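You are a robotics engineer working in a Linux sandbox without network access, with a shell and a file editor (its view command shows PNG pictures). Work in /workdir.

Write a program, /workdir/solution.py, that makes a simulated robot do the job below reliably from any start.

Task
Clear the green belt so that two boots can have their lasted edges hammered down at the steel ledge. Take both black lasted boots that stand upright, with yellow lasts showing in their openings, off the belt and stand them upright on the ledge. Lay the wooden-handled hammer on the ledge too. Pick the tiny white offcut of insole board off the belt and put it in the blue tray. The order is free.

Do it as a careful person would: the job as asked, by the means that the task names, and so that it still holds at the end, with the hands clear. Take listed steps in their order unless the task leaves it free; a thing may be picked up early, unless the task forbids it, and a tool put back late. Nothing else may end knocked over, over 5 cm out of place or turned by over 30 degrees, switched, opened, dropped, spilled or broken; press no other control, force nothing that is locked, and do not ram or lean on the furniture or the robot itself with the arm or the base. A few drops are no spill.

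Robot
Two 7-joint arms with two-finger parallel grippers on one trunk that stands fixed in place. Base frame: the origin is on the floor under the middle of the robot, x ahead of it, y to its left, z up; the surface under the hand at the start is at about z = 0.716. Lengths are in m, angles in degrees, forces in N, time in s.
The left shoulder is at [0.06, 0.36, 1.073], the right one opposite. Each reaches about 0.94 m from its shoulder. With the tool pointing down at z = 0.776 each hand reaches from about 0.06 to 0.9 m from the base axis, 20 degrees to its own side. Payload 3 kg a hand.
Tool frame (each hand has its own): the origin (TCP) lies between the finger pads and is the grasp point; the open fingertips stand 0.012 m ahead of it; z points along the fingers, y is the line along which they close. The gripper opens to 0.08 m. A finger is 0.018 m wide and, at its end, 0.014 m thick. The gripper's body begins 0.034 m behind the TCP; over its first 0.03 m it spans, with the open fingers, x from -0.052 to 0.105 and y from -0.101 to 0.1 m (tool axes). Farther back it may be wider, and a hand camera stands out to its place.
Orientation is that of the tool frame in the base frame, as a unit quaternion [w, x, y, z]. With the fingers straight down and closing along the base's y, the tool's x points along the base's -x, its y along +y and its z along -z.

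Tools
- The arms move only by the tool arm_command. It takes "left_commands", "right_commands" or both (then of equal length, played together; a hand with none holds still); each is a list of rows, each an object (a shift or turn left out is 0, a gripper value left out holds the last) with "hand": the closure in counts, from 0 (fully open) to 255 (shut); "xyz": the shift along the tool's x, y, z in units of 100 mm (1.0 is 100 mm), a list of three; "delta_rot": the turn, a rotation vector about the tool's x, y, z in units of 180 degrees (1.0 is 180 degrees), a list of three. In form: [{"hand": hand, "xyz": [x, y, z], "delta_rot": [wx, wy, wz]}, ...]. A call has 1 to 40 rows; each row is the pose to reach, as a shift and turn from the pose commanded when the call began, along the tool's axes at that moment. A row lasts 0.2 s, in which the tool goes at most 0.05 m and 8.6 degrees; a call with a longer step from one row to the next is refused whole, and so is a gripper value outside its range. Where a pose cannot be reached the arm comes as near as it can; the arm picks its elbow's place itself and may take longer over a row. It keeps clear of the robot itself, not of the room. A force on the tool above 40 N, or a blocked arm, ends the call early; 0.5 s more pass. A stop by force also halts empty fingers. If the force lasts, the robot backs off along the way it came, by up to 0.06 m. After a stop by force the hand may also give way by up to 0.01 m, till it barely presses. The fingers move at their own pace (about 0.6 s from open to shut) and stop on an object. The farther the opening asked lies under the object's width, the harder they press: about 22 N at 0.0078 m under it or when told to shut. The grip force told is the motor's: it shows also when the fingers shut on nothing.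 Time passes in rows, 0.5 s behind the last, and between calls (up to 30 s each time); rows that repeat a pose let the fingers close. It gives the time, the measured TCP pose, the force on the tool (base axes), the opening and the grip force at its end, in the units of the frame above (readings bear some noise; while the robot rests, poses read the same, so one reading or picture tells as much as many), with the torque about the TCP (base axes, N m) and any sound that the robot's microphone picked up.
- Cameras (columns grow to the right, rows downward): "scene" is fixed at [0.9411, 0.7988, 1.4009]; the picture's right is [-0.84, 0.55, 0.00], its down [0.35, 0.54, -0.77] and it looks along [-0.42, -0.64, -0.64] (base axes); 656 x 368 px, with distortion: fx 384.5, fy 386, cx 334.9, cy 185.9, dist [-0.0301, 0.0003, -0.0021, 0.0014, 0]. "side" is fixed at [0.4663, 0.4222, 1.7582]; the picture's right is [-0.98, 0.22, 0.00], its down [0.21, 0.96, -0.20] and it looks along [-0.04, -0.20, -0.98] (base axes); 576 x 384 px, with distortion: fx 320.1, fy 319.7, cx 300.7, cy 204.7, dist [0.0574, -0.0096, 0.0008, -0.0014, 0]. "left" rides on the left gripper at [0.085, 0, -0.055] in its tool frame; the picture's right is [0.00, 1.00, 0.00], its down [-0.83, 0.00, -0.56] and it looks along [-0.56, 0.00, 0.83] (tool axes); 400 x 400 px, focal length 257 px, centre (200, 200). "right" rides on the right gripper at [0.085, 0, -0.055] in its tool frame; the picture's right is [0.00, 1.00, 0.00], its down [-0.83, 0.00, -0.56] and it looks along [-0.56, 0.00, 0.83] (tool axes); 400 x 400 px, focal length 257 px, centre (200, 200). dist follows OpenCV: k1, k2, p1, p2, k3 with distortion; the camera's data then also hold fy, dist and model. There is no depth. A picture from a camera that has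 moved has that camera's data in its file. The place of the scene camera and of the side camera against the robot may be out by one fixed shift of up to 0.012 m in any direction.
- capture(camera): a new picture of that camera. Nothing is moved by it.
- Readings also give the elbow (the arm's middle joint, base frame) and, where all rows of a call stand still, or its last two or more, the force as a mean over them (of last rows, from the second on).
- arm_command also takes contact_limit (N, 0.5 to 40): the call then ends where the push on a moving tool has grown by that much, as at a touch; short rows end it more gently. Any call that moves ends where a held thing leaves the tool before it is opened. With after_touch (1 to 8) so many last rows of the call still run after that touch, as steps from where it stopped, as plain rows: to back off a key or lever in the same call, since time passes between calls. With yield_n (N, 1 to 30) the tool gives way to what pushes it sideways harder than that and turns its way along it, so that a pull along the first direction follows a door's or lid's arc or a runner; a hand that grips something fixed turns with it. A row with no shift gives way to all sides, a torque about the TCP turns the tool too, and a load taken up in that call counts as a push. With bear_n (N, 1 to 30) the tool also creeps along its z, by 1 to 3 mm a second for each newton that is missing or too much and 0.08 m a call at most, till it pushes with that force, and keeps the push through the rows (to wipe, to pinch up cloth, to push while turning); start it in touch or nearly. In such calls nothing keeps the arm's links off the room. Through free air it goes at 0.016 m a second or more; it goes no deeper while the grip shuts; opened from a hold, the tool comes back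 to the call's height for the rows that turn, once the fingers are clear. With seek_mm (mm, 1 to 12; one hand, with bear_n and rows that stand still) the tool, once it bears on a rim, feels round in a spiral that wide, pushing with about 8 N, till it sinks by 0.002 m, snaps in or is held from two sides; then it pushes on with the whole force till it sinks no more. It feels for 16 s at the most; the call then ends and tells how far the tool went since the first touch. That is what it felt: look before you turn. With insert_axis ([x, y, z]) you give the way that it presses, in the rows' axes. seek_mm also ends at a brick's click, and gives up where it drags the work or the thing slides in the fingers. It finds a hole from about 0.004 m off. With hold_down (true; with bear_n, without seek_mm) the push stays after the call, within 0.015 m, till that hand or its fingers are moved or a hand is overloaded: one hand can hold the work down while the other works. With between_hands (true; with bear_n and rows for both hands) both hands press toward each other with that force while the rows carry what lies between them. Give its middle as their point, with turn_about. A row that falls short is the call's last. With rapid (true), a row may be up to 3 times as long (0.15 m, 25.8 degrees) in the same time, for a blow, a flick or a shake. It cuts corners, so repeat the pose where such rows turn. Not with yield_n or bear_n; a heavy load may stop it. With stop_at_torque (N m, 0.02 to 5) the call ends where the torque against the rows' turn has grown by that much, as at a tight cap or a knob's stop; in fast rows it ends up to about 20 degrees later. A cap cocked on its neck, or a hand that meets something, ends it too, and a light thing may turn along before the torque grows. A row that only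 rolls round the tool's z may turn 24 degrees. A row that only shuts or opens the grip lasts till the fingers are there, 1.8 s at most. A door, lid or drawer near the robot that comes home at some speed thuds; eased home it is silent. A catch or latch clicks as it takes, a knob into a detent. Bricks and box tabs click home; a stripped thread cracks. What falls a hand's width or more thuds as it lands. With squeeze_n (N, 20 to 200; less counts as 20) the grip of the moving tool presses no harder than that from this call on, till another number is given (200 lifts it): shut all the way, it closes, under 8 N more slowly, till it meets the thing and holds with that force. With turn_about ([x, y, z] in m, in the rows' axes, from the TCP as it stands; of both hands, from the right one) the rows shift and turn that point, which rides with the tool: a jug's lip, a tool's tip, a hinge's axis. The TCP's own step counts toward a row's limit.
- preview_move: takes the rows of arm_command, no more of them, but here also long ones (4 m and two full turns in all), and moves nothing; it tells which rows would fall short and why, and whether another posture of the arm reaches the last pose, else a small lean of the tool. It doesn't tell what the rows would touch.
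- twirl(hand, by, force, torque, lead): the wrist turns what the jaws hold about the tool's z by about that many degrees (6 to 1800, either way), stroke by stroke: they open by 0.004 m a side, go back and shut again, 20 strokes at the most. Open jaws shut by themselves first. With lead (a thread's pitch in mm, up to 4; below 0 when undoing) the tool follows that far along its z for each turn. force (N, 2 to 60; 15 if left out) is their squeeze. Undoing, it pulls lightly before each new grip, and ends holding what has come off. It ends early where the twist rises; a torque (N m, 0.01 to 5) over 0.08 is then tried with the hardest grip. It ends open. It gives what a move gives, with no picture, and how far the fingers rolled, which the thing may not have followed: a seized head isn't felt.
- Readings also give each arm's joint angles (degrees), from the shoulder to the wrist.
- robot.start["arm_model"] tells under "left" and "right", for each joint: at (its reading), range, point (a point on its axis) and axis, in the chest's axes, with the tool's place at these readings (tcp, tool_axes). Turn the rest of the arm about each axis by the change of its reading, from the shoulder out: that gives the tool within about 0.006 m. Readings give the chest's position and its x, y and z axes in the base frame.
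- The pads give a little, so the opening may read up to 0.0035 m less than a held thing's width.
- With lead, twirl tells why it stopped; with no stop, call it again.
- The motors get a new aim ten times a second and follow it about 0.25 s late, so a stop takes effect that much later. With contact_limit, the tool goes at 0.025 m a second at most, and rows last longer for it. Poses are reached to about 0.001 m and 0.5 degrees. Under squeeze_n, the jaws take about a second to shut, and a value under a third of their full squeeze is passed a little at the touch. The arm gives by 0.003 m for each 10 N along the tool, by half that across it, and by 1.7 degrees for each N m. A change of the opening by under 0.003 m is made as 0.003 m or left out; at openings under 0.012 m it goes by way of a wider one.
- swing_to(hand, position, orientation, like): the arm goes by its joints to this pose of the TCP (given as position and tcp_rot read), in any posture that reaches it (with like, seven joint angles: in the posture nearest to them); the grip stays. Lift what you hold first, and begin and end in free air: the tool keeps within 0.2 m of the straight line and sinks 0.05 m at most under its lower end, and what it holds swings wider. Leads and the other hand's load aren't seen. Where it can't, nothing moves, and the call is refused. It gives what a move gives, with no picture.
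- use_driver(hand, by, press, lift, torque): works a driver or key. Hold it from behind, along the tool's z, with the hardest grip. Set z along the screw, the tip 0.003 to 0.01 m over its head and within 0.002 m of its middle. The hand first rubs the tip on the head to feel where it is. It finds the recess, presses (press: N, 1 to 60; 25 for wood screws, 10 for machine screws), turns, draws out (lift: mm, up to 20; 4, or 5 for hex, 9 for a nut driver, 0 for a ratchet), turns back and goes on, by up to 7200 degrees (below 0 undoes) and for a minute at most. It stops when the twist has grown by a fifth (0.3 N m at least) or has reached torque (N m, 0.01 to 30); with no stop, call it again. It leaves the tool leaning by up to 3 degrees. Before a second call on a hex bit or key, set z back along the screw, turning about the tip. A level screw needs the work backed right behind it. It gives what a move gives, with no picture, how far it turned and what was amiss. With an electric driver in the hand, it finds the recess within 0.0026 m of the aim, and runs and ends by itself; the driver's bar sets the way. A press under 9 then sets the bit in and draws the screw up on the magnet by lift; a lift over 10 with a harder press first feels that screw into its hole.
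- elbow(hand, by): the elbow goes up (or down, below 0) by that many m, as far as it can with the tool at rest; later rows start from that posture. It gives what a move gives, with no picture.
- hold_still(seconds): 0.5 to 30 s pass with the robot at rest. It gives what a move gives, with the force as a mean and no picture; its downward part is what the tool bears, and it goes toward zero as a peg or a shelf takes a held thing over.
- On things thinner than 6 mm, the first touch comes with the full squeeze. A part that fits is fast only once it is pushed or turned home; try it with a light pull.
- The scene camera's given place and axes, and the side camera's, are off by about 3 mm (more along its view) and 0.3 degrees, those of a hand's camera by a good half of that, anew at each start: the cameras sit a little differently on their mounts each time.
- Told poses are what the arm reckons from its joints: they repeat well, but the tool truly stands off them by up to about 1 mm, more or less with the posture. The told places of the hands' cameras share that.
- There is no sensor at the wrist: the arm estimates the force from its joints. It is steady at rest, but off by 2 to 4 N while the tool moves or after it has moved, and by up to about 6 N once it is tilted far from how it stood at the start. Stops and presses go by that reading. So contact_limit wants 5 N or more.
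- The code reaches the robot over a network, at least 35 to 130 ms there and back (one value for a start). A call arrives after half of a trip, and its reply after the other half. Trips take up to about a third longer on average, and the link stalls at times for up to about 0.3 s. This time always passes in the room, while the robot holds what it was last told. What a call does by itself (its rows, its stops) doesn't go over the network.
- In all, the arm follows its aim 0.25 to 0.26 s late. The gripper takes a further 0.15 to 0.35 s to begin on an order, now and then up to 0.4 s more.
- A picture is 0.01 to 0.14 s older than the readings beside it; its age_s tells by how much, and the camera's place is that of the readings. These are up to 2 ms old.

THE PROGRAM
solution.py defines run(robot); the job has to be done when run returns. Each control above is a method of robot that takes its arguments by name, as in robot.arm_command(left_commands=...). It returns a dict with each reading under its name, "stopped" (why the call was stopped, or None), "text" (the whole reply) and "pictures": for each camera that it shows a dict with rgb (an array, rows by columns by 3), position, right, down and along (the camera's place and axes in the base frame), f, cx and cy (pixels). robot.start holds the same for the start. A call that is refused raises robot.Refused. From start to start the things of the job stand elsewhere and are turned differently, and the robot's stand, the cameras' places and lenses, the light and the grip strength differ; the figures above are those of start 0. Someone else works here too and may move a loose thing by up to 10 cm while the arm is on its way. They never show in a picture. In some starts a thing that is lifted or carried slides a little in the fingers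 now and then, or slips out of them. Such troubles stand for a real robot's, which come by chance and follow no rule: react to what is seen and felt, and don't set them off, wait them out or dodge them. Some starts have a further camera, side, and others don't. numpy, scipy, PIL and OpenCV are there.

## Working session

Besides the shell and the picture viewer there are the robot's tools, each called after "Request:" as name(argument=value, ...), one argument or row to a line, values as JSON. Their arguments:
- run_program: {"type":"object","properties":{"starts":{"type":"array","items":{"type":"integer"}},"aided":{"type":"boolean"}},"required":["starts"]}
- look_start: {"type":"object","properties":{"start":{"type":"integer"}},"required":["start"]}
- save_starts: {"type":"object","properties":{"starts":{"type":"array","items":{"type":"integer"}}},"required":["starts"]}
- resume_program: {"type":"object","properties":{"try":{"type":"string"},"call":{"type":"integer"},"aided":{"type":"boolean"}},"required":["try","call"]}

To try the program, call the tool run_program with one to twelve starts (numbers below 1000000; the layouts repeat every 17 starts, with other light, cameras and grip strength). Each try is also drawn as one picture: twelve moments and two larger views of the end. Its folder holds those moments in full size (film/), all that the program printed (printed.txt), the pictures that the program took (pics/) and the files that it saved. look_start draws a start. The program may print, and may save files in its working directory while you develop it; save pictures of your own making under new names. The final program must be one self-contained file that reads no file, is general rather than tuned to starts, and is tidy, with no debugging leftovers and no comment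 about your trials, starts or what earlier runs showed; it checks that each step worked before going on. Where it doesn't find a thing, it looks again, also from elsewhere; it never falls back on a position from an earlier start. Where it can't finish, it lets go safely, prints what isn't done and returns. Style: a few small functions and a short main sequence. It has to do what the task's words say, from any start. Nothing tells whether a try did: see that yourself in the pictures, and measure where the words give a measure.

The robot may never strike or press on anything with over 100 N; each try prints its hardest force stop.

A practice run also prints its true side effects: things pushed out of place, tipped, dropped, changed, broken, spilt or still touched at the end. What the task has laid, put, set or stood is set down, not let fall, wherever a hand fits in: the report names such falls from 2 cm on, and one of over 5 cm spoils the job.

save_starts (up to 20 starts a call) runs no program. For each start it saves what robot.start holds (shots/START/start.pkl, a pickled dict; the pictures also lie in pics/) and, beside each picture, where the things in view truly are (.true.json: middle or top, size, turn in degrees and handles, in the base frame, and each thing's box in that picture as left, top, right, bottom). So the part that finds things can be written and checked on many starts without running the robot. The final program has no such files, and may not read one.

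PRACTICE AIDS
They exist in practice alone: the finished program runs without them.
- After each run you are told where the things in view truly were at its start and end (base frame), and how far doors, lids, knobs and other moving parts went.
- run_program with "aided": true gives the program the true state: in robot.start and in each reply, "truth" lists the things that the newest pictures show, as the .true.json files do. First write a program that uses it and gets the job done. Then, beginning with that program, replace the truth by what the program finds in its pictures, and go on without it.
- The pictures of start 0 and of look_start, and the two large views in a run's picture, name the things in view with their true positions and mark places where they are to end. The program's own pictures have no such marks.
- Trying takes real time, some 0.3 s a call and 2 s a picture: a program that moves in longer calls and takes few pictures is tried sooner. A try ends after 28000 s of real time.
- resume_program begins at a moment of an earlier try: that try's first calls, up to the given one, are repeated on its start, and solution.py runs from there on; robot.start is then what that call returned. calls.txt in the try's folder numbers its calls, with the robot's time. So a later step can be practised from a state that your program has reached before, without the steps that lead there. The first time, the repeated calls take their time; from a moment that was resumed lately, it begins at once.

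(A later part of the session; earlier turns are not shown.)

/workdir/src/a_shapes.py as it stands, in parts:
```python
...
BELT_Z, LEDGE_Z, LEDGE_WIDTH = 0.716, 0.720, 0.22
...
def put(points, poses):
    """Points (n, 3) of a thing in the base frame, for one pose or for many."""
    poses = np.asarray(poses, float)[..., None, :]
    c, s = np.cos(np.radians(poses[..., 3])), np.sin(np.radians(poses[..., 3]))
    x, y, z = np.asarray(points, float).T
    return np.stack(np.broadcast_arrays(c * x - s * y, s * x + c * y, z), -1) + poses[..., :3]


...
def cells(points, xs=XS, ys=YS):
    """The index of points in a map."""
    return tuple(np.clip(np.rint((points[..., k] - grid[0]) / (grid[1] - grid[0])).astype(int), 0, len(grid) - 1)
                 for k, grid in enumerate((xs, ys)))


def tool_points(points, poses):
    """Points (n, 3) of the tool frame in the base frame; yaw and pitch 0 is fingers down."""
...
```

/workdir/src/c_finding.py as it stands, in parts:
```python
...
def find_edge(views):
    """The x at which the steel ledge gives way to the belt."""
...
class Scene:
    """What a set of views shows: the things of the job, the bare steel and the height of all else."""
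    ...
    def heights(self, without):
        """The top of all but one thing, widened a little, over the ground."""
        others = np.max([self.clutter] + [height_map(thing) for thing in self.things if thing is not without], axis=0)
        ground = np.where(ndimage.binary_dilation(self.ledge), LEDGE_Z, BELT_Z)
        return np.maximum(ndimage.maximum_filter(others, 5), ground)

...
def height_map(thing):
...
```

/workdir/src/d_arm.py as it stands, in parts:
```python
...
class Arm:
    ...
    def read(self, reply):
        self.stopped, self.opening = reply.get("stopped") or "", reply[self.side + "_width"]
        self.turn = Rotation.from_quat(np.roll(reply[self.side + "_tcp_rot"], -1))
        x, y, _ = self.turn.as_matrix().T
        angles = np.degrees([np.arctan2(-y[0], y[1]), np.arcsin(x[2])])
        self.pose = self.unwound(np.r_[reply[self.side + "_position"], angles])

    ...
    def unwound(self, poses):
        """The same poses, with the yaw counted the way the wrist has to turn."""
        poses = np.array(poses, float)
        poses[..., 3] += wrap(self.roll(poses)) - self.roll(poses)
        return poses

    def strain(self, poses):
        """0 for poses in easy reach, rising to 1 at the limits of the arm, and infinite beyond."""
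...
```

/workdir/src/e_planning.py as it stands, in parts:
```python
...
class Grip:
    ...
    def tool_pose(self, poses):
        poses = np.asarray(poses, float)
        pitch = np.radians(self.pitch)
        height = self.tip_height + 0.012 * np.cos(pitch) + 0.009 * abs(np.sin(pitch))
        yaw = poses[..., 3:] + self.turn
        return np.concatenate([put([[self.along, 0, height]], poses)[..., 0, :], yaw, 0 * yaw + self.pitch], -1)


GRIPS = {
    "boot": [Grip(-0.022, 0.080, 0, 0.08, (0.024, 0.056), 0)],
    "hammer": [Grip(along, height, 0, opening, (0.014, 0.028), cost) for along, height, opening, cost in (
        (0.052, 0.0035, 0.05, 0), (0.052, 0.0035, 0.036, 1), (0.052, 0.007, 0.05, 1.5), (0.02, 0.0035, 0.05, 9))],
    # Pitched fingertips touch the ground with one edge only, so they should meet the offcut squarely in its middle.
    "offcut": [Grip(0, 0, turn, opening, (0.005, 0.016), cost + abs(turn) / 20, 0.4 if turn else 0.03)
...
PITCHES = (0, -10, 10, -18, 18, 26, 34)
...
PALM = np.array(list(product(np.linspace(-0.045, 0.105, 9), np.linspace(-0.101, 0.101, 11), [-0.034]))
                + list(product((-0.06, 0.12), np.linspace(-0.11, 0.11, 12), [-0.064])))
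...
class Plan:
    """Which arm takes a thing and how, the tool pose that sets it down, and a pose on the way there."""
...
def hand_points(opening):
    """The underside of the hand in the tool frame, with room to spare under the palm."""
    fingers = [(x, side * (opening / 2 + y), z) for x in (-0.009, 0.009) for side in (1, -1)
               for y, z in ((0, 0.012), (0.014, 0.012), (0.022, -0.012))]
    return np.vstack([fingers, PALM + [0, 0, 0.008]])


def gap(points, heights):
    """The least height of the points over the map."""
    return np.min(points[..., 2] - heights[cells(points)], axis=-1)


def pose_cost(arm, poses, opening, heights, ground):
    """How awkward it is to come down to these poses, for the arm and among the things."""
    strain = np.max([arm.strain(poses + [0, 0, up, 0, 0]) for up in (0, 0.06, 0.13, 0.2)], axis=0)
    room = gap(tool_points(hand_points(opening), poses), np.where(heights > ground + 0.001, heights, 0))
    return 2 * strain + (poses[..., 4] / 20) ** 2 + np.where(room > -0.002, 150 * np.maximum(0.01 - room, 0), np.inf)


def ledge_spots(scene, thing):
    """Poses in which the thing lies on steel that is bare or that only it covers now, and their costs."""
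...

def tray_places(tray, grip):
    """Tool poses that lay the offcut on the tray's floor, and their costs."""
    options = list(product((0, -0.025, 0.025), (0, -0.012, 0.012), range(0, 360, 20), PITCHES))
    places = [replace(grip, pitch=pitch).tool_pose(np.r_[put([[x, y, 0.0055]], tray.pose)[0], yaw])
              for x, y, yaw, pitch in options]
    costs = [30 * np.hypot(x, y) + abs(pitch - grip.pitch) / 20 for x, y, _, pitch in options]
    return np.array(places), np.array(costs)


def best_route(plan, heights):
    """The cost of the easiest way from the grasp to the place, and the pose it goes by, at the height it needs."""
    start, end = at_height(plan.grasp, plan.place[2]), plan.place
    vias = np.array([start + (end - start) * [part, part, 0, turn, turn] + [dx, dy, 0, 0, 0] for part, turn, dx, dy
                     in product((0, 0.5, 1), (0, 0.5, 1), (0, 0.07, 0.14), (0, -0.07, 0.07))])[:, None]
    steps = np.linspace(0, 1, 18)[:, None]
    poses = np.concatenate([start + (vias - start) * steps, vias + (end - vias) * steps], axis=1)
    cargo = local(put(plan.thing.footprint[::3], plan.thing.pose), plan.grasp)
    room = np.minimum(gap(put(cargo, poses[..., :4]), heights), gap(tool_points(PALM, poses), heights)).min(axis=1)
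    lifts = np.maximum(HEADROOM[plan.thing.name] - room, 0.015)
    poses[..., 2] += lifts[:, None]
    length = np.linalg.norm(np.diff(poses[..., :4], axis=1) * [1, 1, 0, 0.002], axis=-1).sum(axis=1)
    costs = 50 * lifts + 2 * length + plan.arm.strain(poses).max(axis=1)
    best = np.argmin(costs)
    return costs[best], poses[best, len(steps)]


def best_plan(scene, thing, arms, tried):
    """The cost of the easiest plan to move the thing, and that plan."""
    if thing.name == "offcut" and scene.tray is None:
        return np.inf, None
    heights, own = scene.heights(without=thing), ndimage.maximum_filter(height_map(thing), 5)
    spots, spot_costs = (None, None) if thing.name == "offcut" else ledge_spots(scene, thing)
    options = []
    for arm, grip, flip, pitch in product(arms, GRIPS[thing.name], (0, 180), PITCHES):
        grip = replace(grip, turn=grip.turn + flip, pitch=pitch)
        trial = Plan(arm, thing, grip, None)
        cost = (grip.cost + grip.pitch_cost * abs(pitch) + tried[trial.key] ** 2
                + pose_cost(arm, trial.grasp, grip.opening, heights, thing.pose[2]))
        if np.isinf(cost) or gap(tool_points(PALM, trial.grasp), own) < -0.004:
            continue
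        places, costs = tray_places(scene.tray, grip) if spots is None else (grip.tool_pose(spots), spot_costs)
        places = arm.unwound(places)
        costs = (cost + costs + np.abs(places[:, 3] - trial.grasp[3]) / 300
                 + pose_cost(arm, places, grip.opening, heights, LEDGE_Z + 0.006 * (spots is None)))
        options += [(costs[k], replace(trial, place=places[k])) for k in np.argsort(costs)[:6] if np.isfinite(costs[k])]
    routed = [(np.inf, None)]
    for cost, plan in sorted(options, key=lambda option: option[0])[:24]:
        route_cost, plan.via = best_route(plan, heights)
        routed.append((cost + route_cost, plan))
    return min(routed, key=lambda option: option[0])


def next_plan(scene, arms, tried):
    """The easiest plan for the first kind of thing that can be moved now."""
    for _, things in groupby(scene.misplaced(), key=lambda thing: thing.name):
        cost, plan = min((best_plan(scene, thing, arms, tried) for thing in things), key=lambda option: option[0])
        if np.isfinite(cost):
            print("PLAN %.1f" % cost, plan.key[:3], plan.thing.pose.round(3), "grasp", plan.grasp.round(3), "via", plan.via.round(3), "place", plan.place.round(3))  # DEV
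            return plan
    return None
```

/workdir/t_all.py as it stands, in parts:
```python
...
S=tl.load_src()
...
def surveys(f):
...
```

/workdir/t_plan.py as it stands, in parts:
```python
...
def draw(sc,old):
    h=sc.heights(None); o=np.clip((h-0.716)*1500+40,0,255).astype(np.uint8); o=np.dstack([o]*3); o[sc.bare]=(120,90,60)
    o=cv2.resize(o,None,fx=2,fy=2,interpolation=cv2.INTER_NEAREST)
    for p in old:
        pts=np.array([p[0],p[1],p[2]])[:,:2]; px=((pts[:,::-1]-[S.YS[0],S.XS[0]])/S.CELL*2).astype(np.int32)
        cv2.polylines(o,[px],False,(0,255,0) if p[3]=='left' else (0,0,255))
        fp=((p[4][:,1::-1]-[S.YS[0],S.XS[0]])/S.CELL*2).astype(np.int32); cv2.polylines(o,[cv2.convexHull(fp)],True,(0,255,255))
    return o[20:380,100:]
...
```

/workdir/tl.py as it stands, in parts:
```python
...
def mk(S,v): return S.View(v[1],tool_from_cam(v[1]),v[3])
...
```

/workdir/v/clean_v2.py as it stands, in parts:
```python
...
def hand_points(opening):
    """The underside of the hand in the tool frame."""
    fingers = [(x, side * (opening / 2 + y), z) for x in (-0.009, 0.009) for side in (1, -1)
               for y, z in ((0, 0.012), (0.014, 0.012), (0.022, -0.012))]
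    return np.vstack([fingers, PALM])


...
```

```bash
cd /workdir; ls runs/037_start132; cat runs/037_start132/calls.txt | tail -30; cat dev_tail.py; cat build.sh; cat t_syn.py; cat t_plan.py; cat t_all.py; cat tl.py
```

```text
calls.txt
film
film.png
pics
printed.txt
solution.py
96 175.6 s capture
97 178.0 s arm_command
98 178.0 s capture
99 178.8 s arm_command
100 182.6 s arm_command
101 183.9 s arm_command
102 184.0 s capture
103 185.7 s arm_command
104 187.3 s arm_command
105 188.0 s arm_command
106 191.6 s arm_command
107 193.3 s arm_command
108 196.3 s arm_command
109 197.4 s arm_command
110 199.0 s arm_command
111 200.6 s arm_command
112 203.3 s swing_to
113 205.9 s swing_to
114 205.9 s capture
115 207.8 s swing_to
116 207.8 s capture
117 210.0 s swing_to
118 210.1 s capture
119 213.2 s swing_to
120 215.5 s swing_to
121 217.3 s arm_command
122 217.3 s capture
123 219.5 s swing_to
124 219.5 s capture
125 227.8 s swing_to

# ---- development logging (not part of the final program)
import pickle, sys
np.set_printoptions(suppress=True, linewidth=200)
_LOG = []; _Q = []; _T = {}
class _Spy:
    def __init__(s, robot): s.r = robot; s.start = robot.start; s.last = robot.start
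    def note(s, r):
        for t in r.get("truth", []):
            if t["name"] in ("shoe hammer", "insole offcut", "scrap tray", "lasting pincers", "mobile phone"):
                k = t["name"]
                if k in _T and np.linalg.norm(np.subtract(_T[k], t["centre"])) > 0.003: print("      ~", k, t["centre"], t["yaw"], t["tilt"])
                _T[k] = t["centre"]
            if t["name"] == "lasted boot":
                k = _T.setdefault("boots", [])
                if all(np.linalg.norm(np.subtract(c, t["centre"])) > 0.003 for c in k): k.append(t["centre"]); print("      ~ boot", t["centre"], t["yaw"], t["tilt"])
    def arm_command(s, **k): return s.log(s.r.arm_command(**k), "left" if "left_commands" in k else "right")
    def swing_to(s, **k): return s.log(s.r.swing_to(**k), k["hand"])
    def log(s, r, side):
        s.last = r
        if r.get("heard"): print("      heard", r["heard"])
        q = r[side + "_joint angles"]
        _Q.append((r["t"], side, q, r[side + "_elbow"], r[side + "_position"], r[side + "_tcp_rot"], r[side + "_force"], r["stopped"]))
        if r["stopped"] and "as much as" not in r["stopped"] and "left the tool" not in r["stopped"]: print("      STOP t=%.0f" % r["t"], r["stopped"][:160], r[side + "_position"], r[side + "_force"], r[side + "_width"])
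        if "blocked" in (r["stopped"] or ""): print("      BLOCKED", side, q, r[side + "_elbow"])
        return r
    def capture(s, camera):
        r = s.r.capture(camera=camera); s.note(r)
        _LOG.append((camera + " t=%.0f" % s.last["t"], r["pictures"][camera], r.get("truth"), s.last[camera + "_width"]))
        return r
    def __getattr__(s, n): return getattr(s.r, n)
_run = run
def run(robot):
    import contextlib
    spy = _Spy(robot); spy.note(robot.start)
    try:
        with open('log.txt', 'w') as f, contextlib.redirect_stdout(f): _run(spy)
    finally: pickle.dump(_LOG, open("views.pkl", "wb")); pickle.dump(_Q, open("q.pkl", "wb")); print(open("log.txt").read().splitlines()[-1:], "t", spy.last["t"], "elbow y max", max(q[3][1] for q in _Q), "j4 max", max(q[2][3] for q in _Q))
#!/bin/bash
# ./build.sh dev | clean
cd /workdir
if [ "$1" = clean ]; then cat src/*.py | grep -v '# DEV$' > solution.py; else cat src/*.py > solution.py; [ -f dev_tail.py ] && cat dev_tail.py >> solution.py; fi
python -m py_compile solution.py && wc -l solution.py
import tl,pickle,numpy as np,time,cv2,sys,copy,io,contextlib,os
from collections import Counter
from scipy import ndimage
from t_plan import S,arms,draw
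from t_all import surveys
def base():
    if os.path.exists('v/base.pkl'): return pickle.load(open('v/base.pkl','rb'))
    B=[]
    for f in ('015_start34','017_start50','016_start44'):
        V=next(surveys(f'runs/{f}/views.pkl'))[1]; vs=[tl.mk(S,v) for v in V]; sc=S.Scene(vs,S.find_edge(vs)); B.append((sc.bare,sc.clutter,sc.edge))
    bare=B[0][0].copy(); mid=(S.YS>0.0)&(S.YS<0.72); ledge=(S.XS>B[0][2]-0.218)&(S.XS<B[0][2]-0.002)
    bare[np.ix_(ledge,mid)]=True; cl=B[0][1].copy(); cl[:,mid]=0
    r=(bare,cl,B[0][2]); pickle.dump(r,open('v/base.pkl','wb')); return r
BARE,CL,EDGE=base()
def free(th,others,gap):
    m=ndimage.binary_dilation(S.height_map(th)>0,iterations=gap)
    return all(not (m&(S.height_map(o)>0)).any() for o in others if o is not th)
def layout(seed):
    rng=np.random.default_rng(seed); dx=-12*(rng.random()<0.55); dy=12*(rng.random()<0.15)
    sc=S.Scene.__new__(S.Scene); sc.edge=EDGE+dx*S.CELL; oy=dy*S.CELL; xl=sc.edge-0.11
    sc.bare=np.roll(BARE,(dx,dy),(0,1)); sc.clutter=np.roll(CL,(dx,dy),(0,1))
    sc.ledge=np.outer((S.XS>sc.edge-0.22)&(S.XS<sc.edge),np.ones(len(S.YS),bool)); T=[]
    def add(name,shape,xs,ys,z,ok,yaws=(-180,180),test=lambda th:True):
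        while True:
            th=S.Thing(name,shape,np.array([rng.uniform(*xs),oy+rng.uniform(*ys),z,rng.uniform(*yaws)]),1)
            if ok(S.put(th.footprint,th.pose)) and free(th,T,5) and test(th): T.append(th); return th
    sc.tray=add('tray',S.TRAY,(xl-0.055,xl+0.035),(0.10,0.31),S.LEDGE_Z,lambda p:p[:,0].max()<sc.edge+0.005 and p[:,0].min()>sc.edge-0.25)
    on=lambda p:p[:,0].min()>sc.edge-0.005
    sc.boots=[add('boot',S.BOOT,(sc.edge+0.07,sc.edge+0.26),ys,S.BELT_Z,on) for ys in ((0.17,0.32),(0.39,0.57))]
    far=lambda th,a:min(np.linalg.norm(S.put([[a,0,0]],th.pose)[0,:2]-[0.06,y]) for y in (0.36,-0.36))
    if rng.random()<0.35: sc.hammer=add('hammer',S.HAMMERS[rng.integers(2)],(sc.edge+0.17,sc.edge+0.39),(-0.06,0.11),S.BELT_Z,on,(168,192),lambda th:far(th,0.052)<0.85)
    else: sc.hammer=add('hammer',S.HAMMERS[rng.integers(2)],(sc.edge+0.09,sc.edge+0.33),(-0.13,0.1),S.BELT_Z,on,test=lambda th:far(th,0.015)<0.785)
    sc.offcut=add('offcut',S.OFFCUT,(sc.edge+0.03,sc.edge+0.3),(-0.11,0.26),S.BELT_Z,on,test=lambda th:far(th,0)<0.815)
    sc.things=T; sc.bare0=sc.bare.copy(); return sc,rng
def rebare(sc):
    cover=np.max([S.height_map(t) for t in sc.things],axis=0)>0
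    sc.bare=sc.bare0&~ndimage.binary_dilation(cover,iterations=2)
def sim(seed,trouble):
    sc,rng=layout(seed); old=[]; costs=[]; moved=not trouble or rng.random()<0.3
    for k in range(12):
        rebare(sc); buf=io.StringIO()
        with contextlib.redirect_stdout(buf): p=S.next_plan(sc,arms,Counter())
        if not p: break
        th=p.thing; keep=th.pose.copy(); costs.append((th.name[0],float(buf.getvalue().split()[1]),round(float(p.via[2]-p.place[2]),3)))
        if not moved and rng.random()<0.5:
            moved=True
            for _ in range(50):
                a=rng.uniform(0,6.28); th.pose=keep+np.r_[rng.uniform(0.05,0.1)*np.array([np.cos(a),np.sin(a)]),0,rng.uniform(-10,10)]
                if free(th,sc.things,1) and S.put(th.footprint,th.pose)[:,0].min()>sc.edge: break
            else: th.pose=keep
            continue
        old.append((p.grasp,p.via,p.place,p.arm.side,S.put(th.footprint,th.pose))); end=p.place
        if trouble and rng.random()<0.25:
            u=rng.random(); a,b=(p.grasp,p.via) if rng.random()<np.linalg.norm((p.via-p.grasp)[:2])/(np.linalg.norm((p.via-p.grasp)[:2])+np.linalg.norm((p.via-p.place)[:2])) else (p.via,p.place); end=a+(b-a)*u
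        yaw=end[3]-p.grip.turn; th.pose=np.r_[S.put([[-p.grip.along,0,0]],[*end[:2],0,yaw])[0],yaw]; th.pose[2]=S.ground_z(th.pose,sc.edge)
        if end is not p.place and not (th.name=='offcut' and sc.in_tray(th)) and not free(th,sc.things,1): th.pose=keep
    return sc,old,costs
if __name__=='__main__':
    trouble=int(sys.argv[1]); ims=[]; n=0
    for seed in (range(int(sys.argv[2]),int(sys.argv[3])) if len(sys.argv)==4 else map(int,sys.argv[2].split(','))):
        t0=time.time(); sc,old,costs=sim(seed,trouble); left=[t.name for t in sc.misplaced()]; n+=1
        if left or max(c[1] for c in costs)>14 or max(c[2] for c in costs)>0.056:
            print(seed,'LEFT' if left else '',left,costs,'%.0fs'%(time.time()-t0),flush=True)
        if left: im=draw(sc,old).copy(); cv2.putText(im,f'{seed} {left}',(5,15),0,0.55,(255,255,255)); ims.append(im)
    print(n,'layouts')
    if ims: tl.sheet(ims[:12],3,path=f'v/syn{trouble}.png',s=0.75)
import tl,pickle,glob,numpy as np,time,cv2,types
from collections import Counter
S=tl.load_src(); np.set_printoptions(suppress=True,linewidth=200)
st=pickle.load(open('shots/0/start.pkl','rb')); rb=types.SimpleNamespace(start=st)
arms=[S.Arm(rb,'right'),S.Arm(rb,'left')]
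def draw(sc,old):
    h=sc.heights(None); o=np.clip((h-0.716)*1500+40,0,255).astype(np.uint8); o=np.dstack([o]*3); o[sc.bare]=(120,90,60)
    o=cv2.resize(o,None,fx=2,fy=2,interpolation=cv2.INTER_NEAREST)
    for p in old:
        pts=np.array([p[0],p[1],p[2]])[:,:2]; px=((pts[:,::-1]-[S.YS[0],S.XS[0]])/S.CELL*2).astype(np.int32)
        cv2.polylines(o,[px],False,(0,255,0) if p[3]=='left' else (0,0,255))
        fp=((p[4][:,1::-1]-[S.YS[0],S.XS[0]])/S.CELL*2).astype(np.int32); cv2.polylines(o,[cv2.convexHull(fp)],True,(0,255,255))
    return o[20:380,100:]
def simulate(sc):
    old=[]
    for k in range(4):
        p=S.next_plan(sc,arms,Counter())
        if not p: print('NO PLAN',[t.name for t in sc.misplaced()]); break
        th=p.thing; old.append((p.grasp,p.via,p.place,p.arm.side,S.put(th.footprint,th.pose)))
        yaw=p.place[3]-p.grip.turn; th.pose=np.r_[S.put([[-p.grip.along,0,0]],[*p.place[:2],S.LEDGE_Z,yaw])[0],yaw]
        sc.bare&=S.height_map(th)==0
    return old
if __name__=='__main__':
  ims=[]
  for f in sorted(glob.glob('runs/007_*/survey.pkl')):
    V,T=pickle.load(open(f,'rb')); vs=[tl.mk(S,v) for v in V]
    t0=time.time(); sc=S.Scene(vs,S.find_edge(vs)); t1=time.time(); print(f,sc.missing())
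    old=simulate(sc); print('  %.1f %.1f s'%(t1-t0,time.time()-t1))
    ims.append(draw(sc,old))
  tl.sheet(ims,3,s=0.75)
import tl,pickle,glob,numpy as np,time,sys
S=tl.load_src()
NAMES={'boot':('lasted boot',360),'hammer':('shoe hammer',360),'tray':('scrap tray',180),'offcut':('insole offcut',180)}
def err(th,T):
    name,sym=NAMES[th.name]
    c=[t for t in T if t['name']==name]
    if not c: return None
    t=min(c,key=lambda t:np.linalg.norm(np.array(t['centre'][:2])-th.pose[:2]))
    d=th.pose[:2]-t['centre'][:2]; a=np.radians(t['yaw'])
    return np.array([1000*(d@[np.cos(a),np.sin(a)]),1000*(d@[-np.sin(a),np.cos(a)]),(th.pose[3]-t['yaw']+sym/2)%sym-sym/2])
def surveys(f):
    if f.endswith('survey.pkl'):
        V,T=pickle.load(open(f,'rb')); yield 0,V,T; return
    V=pickle.load(open(f,'rb')); cur=[]
    for i,v in enumerate(V+[None]):
        if v is not None and v[1]['position'][2]>1.085 and v[3]>0.075: cur.append(v)
        else:
            if len(cur)>=5: yield i-len(cur),cur,[t for v in cur[::-1] for t in v[2] or []]
            cur=[]
if __name__=='__main__':
  for f in sys.argv[1:]:
    seen=set()
    for i,V,T in surveys(f):
        key=str(sorted({(t['name'],tuple(np.round(t['centre'],2))) for t in T if 'centre' in t}))
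        if key in seen: continue
        seen.add(key)
        t0=time.time(); vs=[tl.mk(S,v) for v in V]; sc=S.Scene(vs,S.find_edge(vs)); o=[f[5:16],i,len(V)]
        for th in sc.things:
            e=err(th,T); bad=e is None or np.hypot(*e[:2])>(14 if th.name=='hammer' else 7) or abs(e[2])>5
            o+=[th.name[0]+('!!' if bad else '')+('?' if e is None else '(%.0f %.0f %.0f)'%tuple(e))]
        print(*o,sc.missing() or '','%.1fs'%(time.time()-t0),flush=True)
import glob,pickle,numpy as np,cv2
from scipy.spatial.transform import Rotation as Rot
def load_src():
    import types,sys
    m=types.ModuleType('sol'); sys.modules['sol']=m
    exec(''.join(open(f).read() for f in sorted(glob.glob('/workdir/src/*.py'))),m.__dict__); return m
def tool_from_cam(p):
    y=np.array(p['right']); x=-0.827*p['down']-0.562*p['along']; z=np.cross(x,y)
    yaw=np.degrees(np.arctan2(-y[0],y[1])); pitch=np.degrees(np.arcsin(x[2]))
    return np.r_[p['position']-0.085*x+0.055*z,yaw,pitch]
def mk(S,v): return S.View(v[1],tool_from_cam(v[1]),v[3])
def paint(V):
    o=np.full(V.image.shape,128,np.uint8)
    for k,c in [('belt',(0,110,0)),('leather',(0,0,0)),('yellow',(0,255,255)),('brown',(0,100,255)),('blue',(255,60,0))]: o[V.masks[k]]=c
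    o[~V.open]=o[~V.open]//2+np.array([127,0,127],np.uint8); return o
def sheet(ims,n,path='v/o.png',s=None):
    if s: ims=[cv2.resize(i,None,fx=s,fy=s,interpolation=cv2.INTER_AREA) for i in ims]
    ims=list(ims)
    while len(ims)%n: ims.append(ims[0]*0)
    cv2.imwrite(path,np.vstack([np.hstack(ims[i:i+n]) for i in range(0,len(ims),n)]))
```

```bash
cd /workdir; ./build.sh dev
```

```text
857 solution.py
```

Request:
resume_program(
  try="runs/037_start132",
  call=125,
  aided=true,
)

```text
start 132: the program ran to its end; ended at 245 s after 12 calls; force stops 0; side effects: none; picture: runs/038_start132/film.png
truly, at the start (base frame, m): insole offcut middle [0.748, 0.244, 0.717], turned -152.0 degrees; scrap tray middle [0.305, 0.294, 0.738], turned -86.0 degrees; shoe hammer middle [0.646, -0.059, 0.729], turned 134.0 degrees; steel ledge top [0.357, 0.15, 0.72], turned 0.0 degrees; lasted boot middle [0.56, 0.277, 0.779], turned 109.0 degrees; lasted boot middle [0.604, 0.504, 0.779], turned -22.0 degrees; line lamp switch middle [0.067, 0.536, 1.2], turned to 12.0 degrees (shut -12.0, open 12.0); flask cap middle [0.202, 0.522, 0.636], turned 0.0 degrees; lasting pincers middle [0.304, -0.086, 0.728], turned -97.0 degrees; green pincer handle middle [0.28, -0.076, 0.728], turned to 12.9 degrees (shut 0.0, open 32.0)
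truly, at the end (base frame, m): insole offcut middle [0.748, 0.244, 0.717], turned -152.0 degrees; scrap tray middle [0.305, 0.294, 0.738], turned -86.0 degrees; shoe hammer middle [0.393, 0.023, 0.733], turned 100.0 degrees; steel ledge top [0.357, 0.15, 0.72], turned 0.0 degrees; lasted boot middle [0.36, 0.65, 0.783], turned 121.0 degrees; lasted boot middle [0.409, 0.421, 0.783], turned 90.0 degrees; outer ball margin of the first open boot middle [0.297, -0.403, 0.799], turned to 72.0 degrees (shut 0.0, open 125.0); half-lasted boot middle [0.38, -0.381, 0.755], turned -89.0 degrees; outer heel margin of the first open boot middle [0.296, -0.33, 0.79], turned to 72.0 degrees (shut 0.0, open 125.0); line lamp switch middle [0.067, 0.536, 1.2], turned to 12.0 degrees (shut -12.0, open 12.0)
truly, parts that move: line lamp switch turns from -12 (shut) to 12 (open) degrees: 12 at the start, 12 to 12 on the way, 12 at the end; green pincer handle turns from 0 (shut) to 32 (open) degrees: 12.9 at the start, 12.9 to 12.9 on the way, 12.9 at the end; outer heel margin of the first open boot turns from 0 (shut) to 125 (open) degrees: 72 at the start, 72 to 72 on the way, 72 at the end; outer ball margin of the first open boot turns from 0 (shut) to 125 (open) degrees: 72 at the start, 72 to 72 on the way, 72 at the end
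      ~ boot [0.36, 0.65, 0.783] 121.0 0
      ~ boot [0.409, 0.421, 0.783] 90.0 0
['Not done: offcut not in place'] t 245.2 elbow y max 0.3711 j4 max 134.8
```

```bash
cd /workdir; cat runs/038_start132/log.txt; cat > t_132.py <<'E'
import tl,pickle,numpy as np,cv2,sys
from collections import Counter
from dataclasses import replace
from itertools import product
from t_plan import S,arms,draw
from t_all import surveys
V=list(surveys('runs/038_start132/views.pkl'))[-1][1]; vs=[tl.mk(S,v) for v in V]; sc=S.Scene(vs,S.find_edge(vs))
for t in sc.things: print(t.name,t.pose.round(3))
th=sc.offcut; H=sc.heights(without=th)
for arm in arms:
    g=[(round(float(S.pose_cost(arm,S.Plan(arm,th,replace(gr,turn=gr.turn+f,pitch=p),None).grasp,gr.opening,H,th.pose[2])),2),gr.turn+f,p) for gr in S.GRIPS['offcut'][:1] for f in (0,180) for p in S.PITCHES]
    print(arm.side,'grasp',sorted(g)[:6])
    pl,c=S.tray_places(sc.tray,S.GRIPS['offcut'][0]); pl=arm.unwound(pl)
    st=np.max([arm.strain(pl+[0,0,u,0,0]) for u in (0,0.06,0.13,0.2)],axis=0)
    room=S.gap(S.tool_points(S.hand_points(0.032),pl),np.where(H>0.727,H,0))
    print('  places',len(pl),'reach ok',np.isfinite(st).sum(),'room ok',(room>-0.002).sum(),'both',(np.isfinite(st)&(room>-0.002)).sum())
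    k=np.isfinite(st)
    for i in np.argsort(-np.where(k,room,-9))[:5]: print('   ',pl[i].round(3),st[i].round(2),room[i].round(4))
print(S.best_plan(sc,th,arms,Counter()))
cv2.imwrite('v/o.png',draw(sc,[]))
E
python t_132.py
```

```text
SCENE 0.467 boot [ 0.408  0.424  0.72  89.67 ] boot [  0.361   0.65    0.72  120.3  ] hammer [  0.4     0.028   0.72  100.277] tray [ 0.303  0.297  0.72  92.64 ] offcut [   0.747    0.25     0.716 -151.409]
Not done: offcut not in place
boot [ 0.408  0.424  0.72  89.67 ]
boot [  0.361   0.65    0.72  120.3  ]
hammer [  0.4     0.028   0.72  100.277]
tray [ 0.303  0.297  0.72  92.64 ]
offcut [   0.747    0.25     0.716 -151.409]
right grasp [(inf, 0, -18), (inf, 0, -10), (inf, 0, 0), (inf, 0, 10), (inf, 0, 18), (inf, 0, 26)]
  places 1134 reach ok 877 room ok 43 both 43
    [0.303 0.297 0.737 0.    0.   ] 0.42 0.0085
    [ 0.303  0.297  0.737 20.     0.   ] 0.42 0.0085
    [ 0.29   0.321  0.737 20.     0.   ] 0.65 0.0085
    [ 0.303  0.297  0.737 40.     0.   ] 0.42 0.0085
    [ 0.29   0.321  0.737 40.     0.   ] 0.65 0.0085
left grasp [(0.0, 0, 0), (0.0, 180, 0), (0.25, 0, -10), (0.25, 0, 10), (0.25, 180, -10), (0.25, 180, 10)]
  places 1134 reach ok 111 room ok 43 both 0
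    [ 0.29   0.321  0.74   0.    26.   ] 0.74 -0.0111
    [  0.292   0.271   0.74  -60.     26.   ] 0.81 -0.0111
    [ 0.292  0.271  0.74  20.    26.   ] 0.89 -0.0111
    [ 0.304  0.272  0.74  20.    26.   ] 0.37 -0.0111
    [ 0.291  0.296  0.74   0.    26.   ] 0.53 -0.0111
(inf, None)
```

View /workdir/runs/037_start132/film.png

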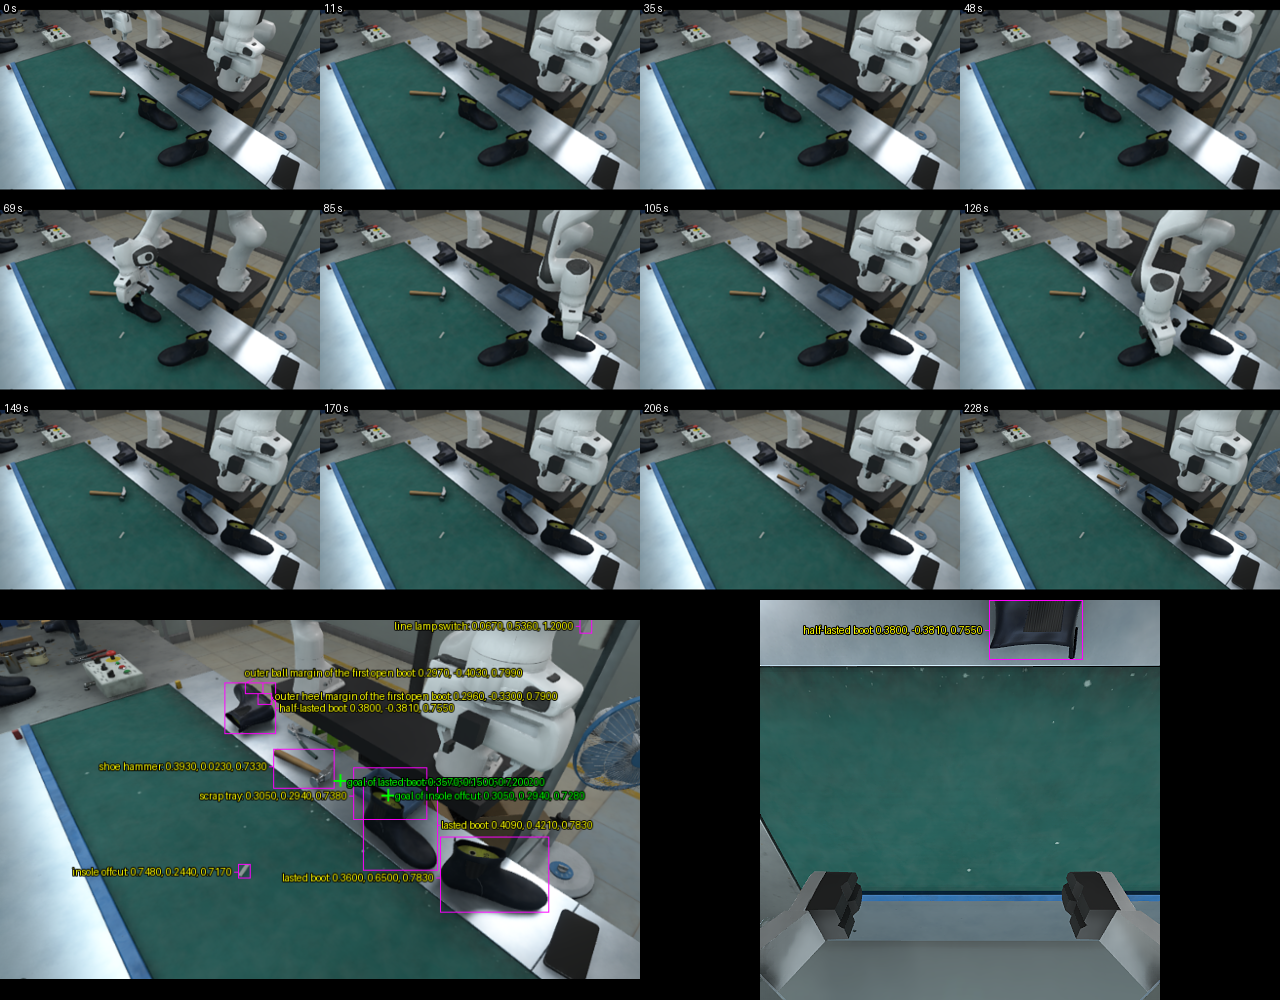

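```bash
cd /workdir; ls shots | tr '\n' ' '; python - <<'E'
import glob,json,os
for s in range(17):
    T={}
    for f in glob.glob(f'shots/{s}/**/*.true.json',recursive=True):
        d=json.load(open(f)); d=d if isinstance(d,list) else d.get('things',d)
        for t in d:
            T.setdefault(t['name'],{})[str(t.get('centre',t.get('top')))]=t.get('yaw')
    print(s,*[(k[:6],list(T[k].items())) for k in ('steel ledge','scrap tray','insole offcut','mobile phone') if k in T])
E
cat >> t_132.py <<'E'
arm=arms[1]; pl,c=S.tray_places(sc.tray,S.GRIPS['offcut'][0]); pl=arm.unwound(pl)
st=np.max([arm.strain(pl+[0,0,u,0,0]) for u in (0,0.06,0.13,0.2)],axis=0)
print({p:int(np.isfinite(st[pl[:,4]==p]).sum()) for p in S.PITCHES})
sc.things=[t for t in sc.things if t.name!='boot']; H=sc.heights(without=th)
room=S.gap(S.tool_points(S.hand_points(0.032),pl),np.where(H>0.727,H,0))
print('no boots',{p:round(float(np.max(room[pl[:,4]==p])),4) for p in S.PITCHES})
k=np.isfinite(st)
for i in np.argsort(-np.where(k,room,-9))[:5]: print('   ',pl[i].round(3),st[i].round(2),room[i].round(4))
E
python t_132.py | tail -8
```

```text
0 1 10 11 12 13 14 15 16 2 3 4 5 6 7 8 9 0 ('steel ', [('[0.407, 0.15, 0.72]', 0.0)]) ('scrap ', [('[0.415, 0.109, 0.737]', 90.0)]) ('insole', [('[0.769, 0.194, 0.717]', -152.0)])
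1 ('steel ', [('[0.357, 0.15, 0.72]', 0.0)]) ('scrap ', [('[0.319, 0.164, 0.739]', 42.0)]) ('insole', [('[0.603, 0.1, 0.717]', 96.0)])
2 ('steel ', [('[0.357, 0.15, 0.72]', 0.0)]) ('scrap ', [('[0.344, 0.287, 0.737]', -119.0)]) ('insole', [('[0.757, 0.102, 0.717]', 122.0)])
3 ('steel ', [('[0.357, 0.15, 0.72]', 0.0)]) ('scrap ', [('[0.33, 0.176, 0.739]', -46.0)]) ('insole', [('[0.73, 0.104, 0.717]', 48.0)])
4 ('steel ', [('[0.407, 0.15, 0.72]', 0.0)]) ('scrap ', [('[0.38, 0.302, 0.737]', 55.0)]) ('insole', [('[0.767, 0.116, 0.717]', 63.0)])
5 ('steel ', [('[0.357, 0.15, 0.72]', 0.0)]) ('scrap ', [('[0.339, 0.166, 0.739]', 122.0)]) ('insole', [('[0.498, 0.081, 0.717]', -76.0)])
6 ('steel ', [('[0.407, 0.15, 0.72]', 0.0)]) ('scrap ', [('[0.371, 0.203, 0.739]', 101.0)]) ('insole', [('[0.619, 0.09, 0.717]', -118.0)]) ('mobile', [('[0.41, 0.83, 0.724]', 100.0)])
7 ('steel ', [('[0.357, 0.2, 0.72]', 0.0)]) ('scrap ', [('[0.373, 0.217, 0.737]', 141.0)]) ('insole', [('[0.525, 0.138, 0.717]', -78.0)])
8 ('steel ', [('[0.407, 0.15, 0.72]', 0.0)]) ('scrap ', [('[0.399, 0.255, 0.739]', -170.0)]) ('insole', [('[0.788, 0.034, 0.717]', -44.0)])
9 ('steel ', [('[0.357, 0.15, 0.72]', 0.0)]) ('scrap ', [('[0.324, 0.179, 0.739]', 18.0)]) ('insole', [('[0.584, -0.103, 0.717]', -112.0)])
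10 ('steel ', [('[0.407, 0.15, 0.72]', 0.0)]) ('scrap ', [('[0.354, 0.214, 0.739]', -89.0)]) ('insole', [('[0.727, 0.137, 0.717]', 40.0)])
11 ('steel ', [('[0.357, 0.15, 0.72]', 0.0)]) ('scrap ', [('[0.365, 0.109, 0.737]', 90.0)]) ('insole', [('[0.676, -0.063, 0.717]', -86.0)])
12 ('steel ', [('[0.357, 0.15, 0.72]', 0.0)]) ('scrap ', [('[0.307, 0.276, 0.737]', 0.0)]) ('insole', [('[0.608, 0.127, 0.717]', -32.0)])
13 ('steel ', [('[0.357, 0.15, 0.72]', 0.0)]) ('scrap ', [('[0.305, 0.294, 0.738]', -86.0)]) ('insole', [('[0.748, 0.244, 0.717]', -152.0)])
14 ('steel ', [('[0.357, 0.2, 0.72]', 0.0)]) ('scrap ', [('[0.338, 0.229, 0.739]', -44.0)]) ('insole', [('[0.58, 0.0, 0.717]', -32.0)]) ('mobile', [('[0.36, 0.88, 0.724]', 100.0)])
15 ('steel ', [('[0.407, 0.15, 0.72]', 0.0)]) ('scrap ', [('[0.374, 0.278, 0.737]', -172.0)]) ('insole', [('[0.704, 0.134, 0.717]', -6.0)])
16 ('steel ', [('[0.407, 0.15, 0.72]', 0.0)]) ('scrap ', [('[0.437, 0.273, 0.737]', 15.0)]) ('insole', [('[0.687, -0.074, 0.717]', 94.0)])
(inf, None)
{0: 0, -10: 0, 10: 0, -18: 5, 18: 6, 26: 42, 34: 58}
no boots {0: 0.0085, -10: 0.001, 10: 0.0017, -18: -0.0056, 18: -0.0045, 26: -0.0111, 34: -0.0181}
    [  0.304   0.272   0.74  -20.     18.   ] 0.95 -0.0045
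    [ 0.316  0.272  0.74   0.    18.   ] 0.56 -0.0045
    [  0.316   0.272   0.74  -20.     18.   ] 0.43 -0.0045
    [ 0.315  0.297  0.74   0.    18.   ] 0.88 -0.0045
    [  0.315   0.297   0.74  -20.     18.   ] 0.81 -0.0045
```

```bash
cd /workdir; cat src/e_*.py | sed -n 1,200p | grep -n "DEV"; grep -n "DEV" src/*.py; python - <<'E'
import pickle
st=pickle.load(open('shots/0/start.pkl','rb'))
m=st['arm_model']['left']
print(m if not isinstance(m,dict) else {k:v for k,v in m.items()})
E
```

```text
151:            print("PLAN %.1f" % cost, plan.key[:3], plan.thing.pose.round(3), "grasp", plan.grasp.round(3), "via", plan.via.round(3), "place", plan.place.round(3))  # DEV
src/d_arm.py:80:                "as much as" in self.stopped or print("   .. short", self.side, self.pose.round(3), part[-1].round(3), self.stopped[:90])  # DEV
src/d_arm.py:93:            print("   .. swing refused", target.round(3))  # DEV
src/d_arm.py:95:        self.is_at(target) or print("   .. swing short", self.pose.round(3), target.round(3), self.stopped[:90])  # DEV
src/e_planning.py:151:            print("PLAN %.1f" % cost, plan.key[:3], plan.thing.pose.round(3), "grasp", plan.grasp.round(3), "via", plan.via.round(3), "place", plan.place.round(3))  # DEV
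src/f_job.py:23:        if scene: print("SCENE %.3f" % edge, *["%s %s" % (t.name, t.pose.round(3)) for t in scene.things])  # DEV
src/f_job.py:63:        print("   set", (plan.arm.pose - pose).round(4))  # DEV
src/f_job.py:79:        print("   approach failed")  # DEV
src/f_job.py:83:    print("   grip", arm.opening, holds(plan))  # DEV
src/f_job.py:86:    print("   placed", placed, "holds", holds(plan), arm.opening)  # DEV
{'at': [-13.31, -17.28, 2.09, 144.81, 0.79, 52.44, -11.79], 'range': [[-164.0, 164.0], [-99.0, 99.0], [-164.0, 164.0], [6.0, 174.0], [-164.0, 164.0], [-33.0, 179.0], [-209.0, 119.0]], 'point': [[0.06, 0.36, 0.0], [0.06, 0.36, 0.0], [-0.0313, 0.3384, 0.3017], [0.046, 0.3536, 0.3262], [0.3935, 0.425, 0.1576], [0.3935, 0.425, 0.1576], [0.4796, 0.4429, 0.0507]], 'axis': [[0.0, 0.0, -1.0], [-0.2302, 0.9731, 0.0], [0.289, 0.0684, -0.9549], [-0.1961, 0.9805, 0.0108], [-0.7762, -0.162, 0.6093], [-0.2043, 0.9789, 0.0], [-0.0003, 0.0, 1.0]], 'slides': [False, False, False, False, False, False, False], 'tcp': [0.4797, 0.4429, -0.0493], 'tool_axes': [[-1.0, 0.0, -0.0003], [0.0, 1.0, 0.0], [0.0003, 0.0, -1.0]]}
```

```bash
cd /workdir; cp -r src v/src_v3; python - <<'E'
import re
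p='src/e_planning.py'; s=open(p).read()
def rep(a,b):
    global s
    assert s.count(a)==1,a
    s=s.replace(a,b)
rep('''    """The underside of the hand in the tool frame, with room to spare under the palm."""''','''    """The underside of the hand in the tool frame."""''')
rep("np.vstack([fingers, PALM + [0, 0, 0.008]])","np.vstack([fingers, PALM])")
rep('''    room = gap(tool_points(hand_points(opening), poses), np.where(heights > ground + 0.001, heights, 0))
''','''    # The taller a thing is, the more room is left over it.
    tops = np.where(heights > ground + 0.001, ground + 1.06 * (heights - ground), 0)
    room = gap(tool_points(hand_points(opening), poses), tops)
''')
a=s.index('def tray_places'); b=s.index('def best_route')
s=s[:a]+'''def tray_spots(tray):
    """Poses in which the offcut lies on the tray's floor, and their costs."""
    x, y, z, yaw = np.array(list(product((0, -0.025, 0.025), (0, -0.012, 0.012), [0.0055], range(0, 360, 20)))).T
    return np.c_[put(np.c_[x, y, z], tray.pose), yaw], 30 * np.hypot(x, y)


def goal_spots(scene, thing):
    if thing.name != "offcut":
        return ledge_spots(scene, thing)
    return tray_spots(scene.tray) if scene.tray else (np.zeros((0, 4)), np.zeros(0))


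def relay_spots(scene, thing):
    """Free poses on the belt where both arms reach, and their costs; none for a thing that lies there already."""
    poses = np.array(list(product(scene.edge + np.array([0.08, 0.13]), (-0.06, 0, 0.06), [BELT_Z], range(0, 360, 20))))
    free = scene.heights(without=thing)[cells(put(thing.footprint, poses))].max(axis=-1) <= BELT_Z
    poses = poses[free & (cdist(poses[:, :2], [thing.pose[:2]]).min() > 0.06)]
    return poses, 10 * np.abs(poses[:, 1])


'''+s[b:]
a=s.index('def best_plan'); b=s.index('    routed = [(np.inf, None)]')
s=s[:a]+'''def best_plan(scene, thing, targets, arms, tried):
    """The cost of the easiest plan to move the thing to one of the target spots, and that plan."""
    spots, spot_costs = targets(scene, thing)
    if not len(spots):
        return np.inf, None
    heights, own = scene.heights(without=thing), ndimage.maximum_filter(height_map(thing), 5)
    options = []
    for arm, grip, flip, pitch in product(arms, GRIPS[thing.name], (0, 180), PITCHES):
        grip = replace(grip, turn=grip.turn + flip, pitch=pitch)
        trial = Plan(arm, thing, grip, None)
        cost = (grip.cost + grip.pitch_cost * abs(pitch) + tried[trial.key] ** 2
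                + pose_cost(arm, trial.grasp, grip.opening, heights, thing.pose[2]))
        if np.isinf(cost) or gap(tool_points(PALM, trial.grasp), own) < -0.004:
            continue
        # Only the offcut may be set down at another pitch than it was taken at.
        ends = [replace(grip, pitch=end) for end in PITCHES] if thing.name == "offcut" else [grip]
        places = arm.unwound(np.vstack([end.tool_pose(spots) for end in ends]))
        costs = (cost + np.tile(spot_costs, len(ends)) + np.abs(places - trial.grasp)[:, 3:] @ [1 / 300, 1 / 20]
                 + pose_cost(arm, places, grip.opening, heights, spots[0, 2]))
        options += [(costs[k], replace(trial, place=places[k])) for k in np.argsort(costs)[:6] if np.isfinite(costs[k])]
'''+s[b:]
open(p,'w').write(s)
print(s[s.index('def next_plan'):])
E
cat src/f_job.py | sed -n 66,120p; grep -n "in_tray" src/*.py
```

```text
def next_plan(scene, arms, tried):
    """The easiest plan for the first kind of thing that can be moved now."""
    for _, things in groupby(scene.misplaced(), key=lambda thing: thing.name):
        cost, plan = min((best_plan(scene, thing, arms, tried) for thing in things), key=lambda option: option[0])
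        if np.isfinite(cost):
            print("PLAN %.1f" % cost, plan.key[:3], plan.thing.pose.round(3), "grasp", plan.grasp.round(3), "via", plan.via.round(3), "place", plan.place.round(3))  # DEV
            return plan
    return None




def take_back(plan, start):
    """Set what is still held down where it came from or, if that way is barred, right below."""
    if holds(plan):
        carry(plan, plan.arm.pose, start)
    if holds(plan):
        set_down(plan, at_height(plan.arm.pose, start[2]))


def move(plan, tray):
    """Carry out the plan as far as it goes; what cannot be set down in its place is taken back."""
    arm, small = plan.arm, plan.thing.name == "offcut"
    if not approach(plan):
        print("   approach failed")  # DEV
        return
    arm.grip(0, squeeze_n=20 if small else 200)
    start = arm.pose
    print("   grip", arm.opening, holds(plan))  # DEV
    placed = (holds(plan) and carry(plan, start, plan.place)
              and (not small or still_there(tray, arm.look())) and set_down(plan, plan.place))
    print("   placed", placed, "holds", holds(plan), arm.opening)  # DEV
    if not placed:
        take_back(plan, start)
    elif small:
        # The fingertips leave the ground before they open, so as not to drag the tray.
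        arm.go(raised(arm.pose, 0.0015))
    arm.grip(plan.grip.opening)


def report(scene):
    missing, misplaced = (scene.missing(), scene.misplaced()) if scene else (["ledge"], [])
    undone = [f"{name} not found" for name in missing] + [f"{thing.name} not in place" for thing in misplaced]
    print("Not done: " + ", ".join(undone) if undone else "Done.")


def run(robot):
    arms = [Arm(robot, "right"), Arm(robot, "left")]
    tried = Counter()
    scene = survey(arms)
    for _ in range(ROUNDS):
        plan = scene and next_plan(scene, arms, tried)
        if not plan:
            break
        tried[plan.key] += 1
        move(plan, scene.tray)
        scene = survey(arms)
    report(scene)
src/c_finding.py:178:    def in_tray(self, thing):
src/c_finding.py:184:                + [thing for thing in (self.offcut,) if thing and not self.in_tray(thing)])
```

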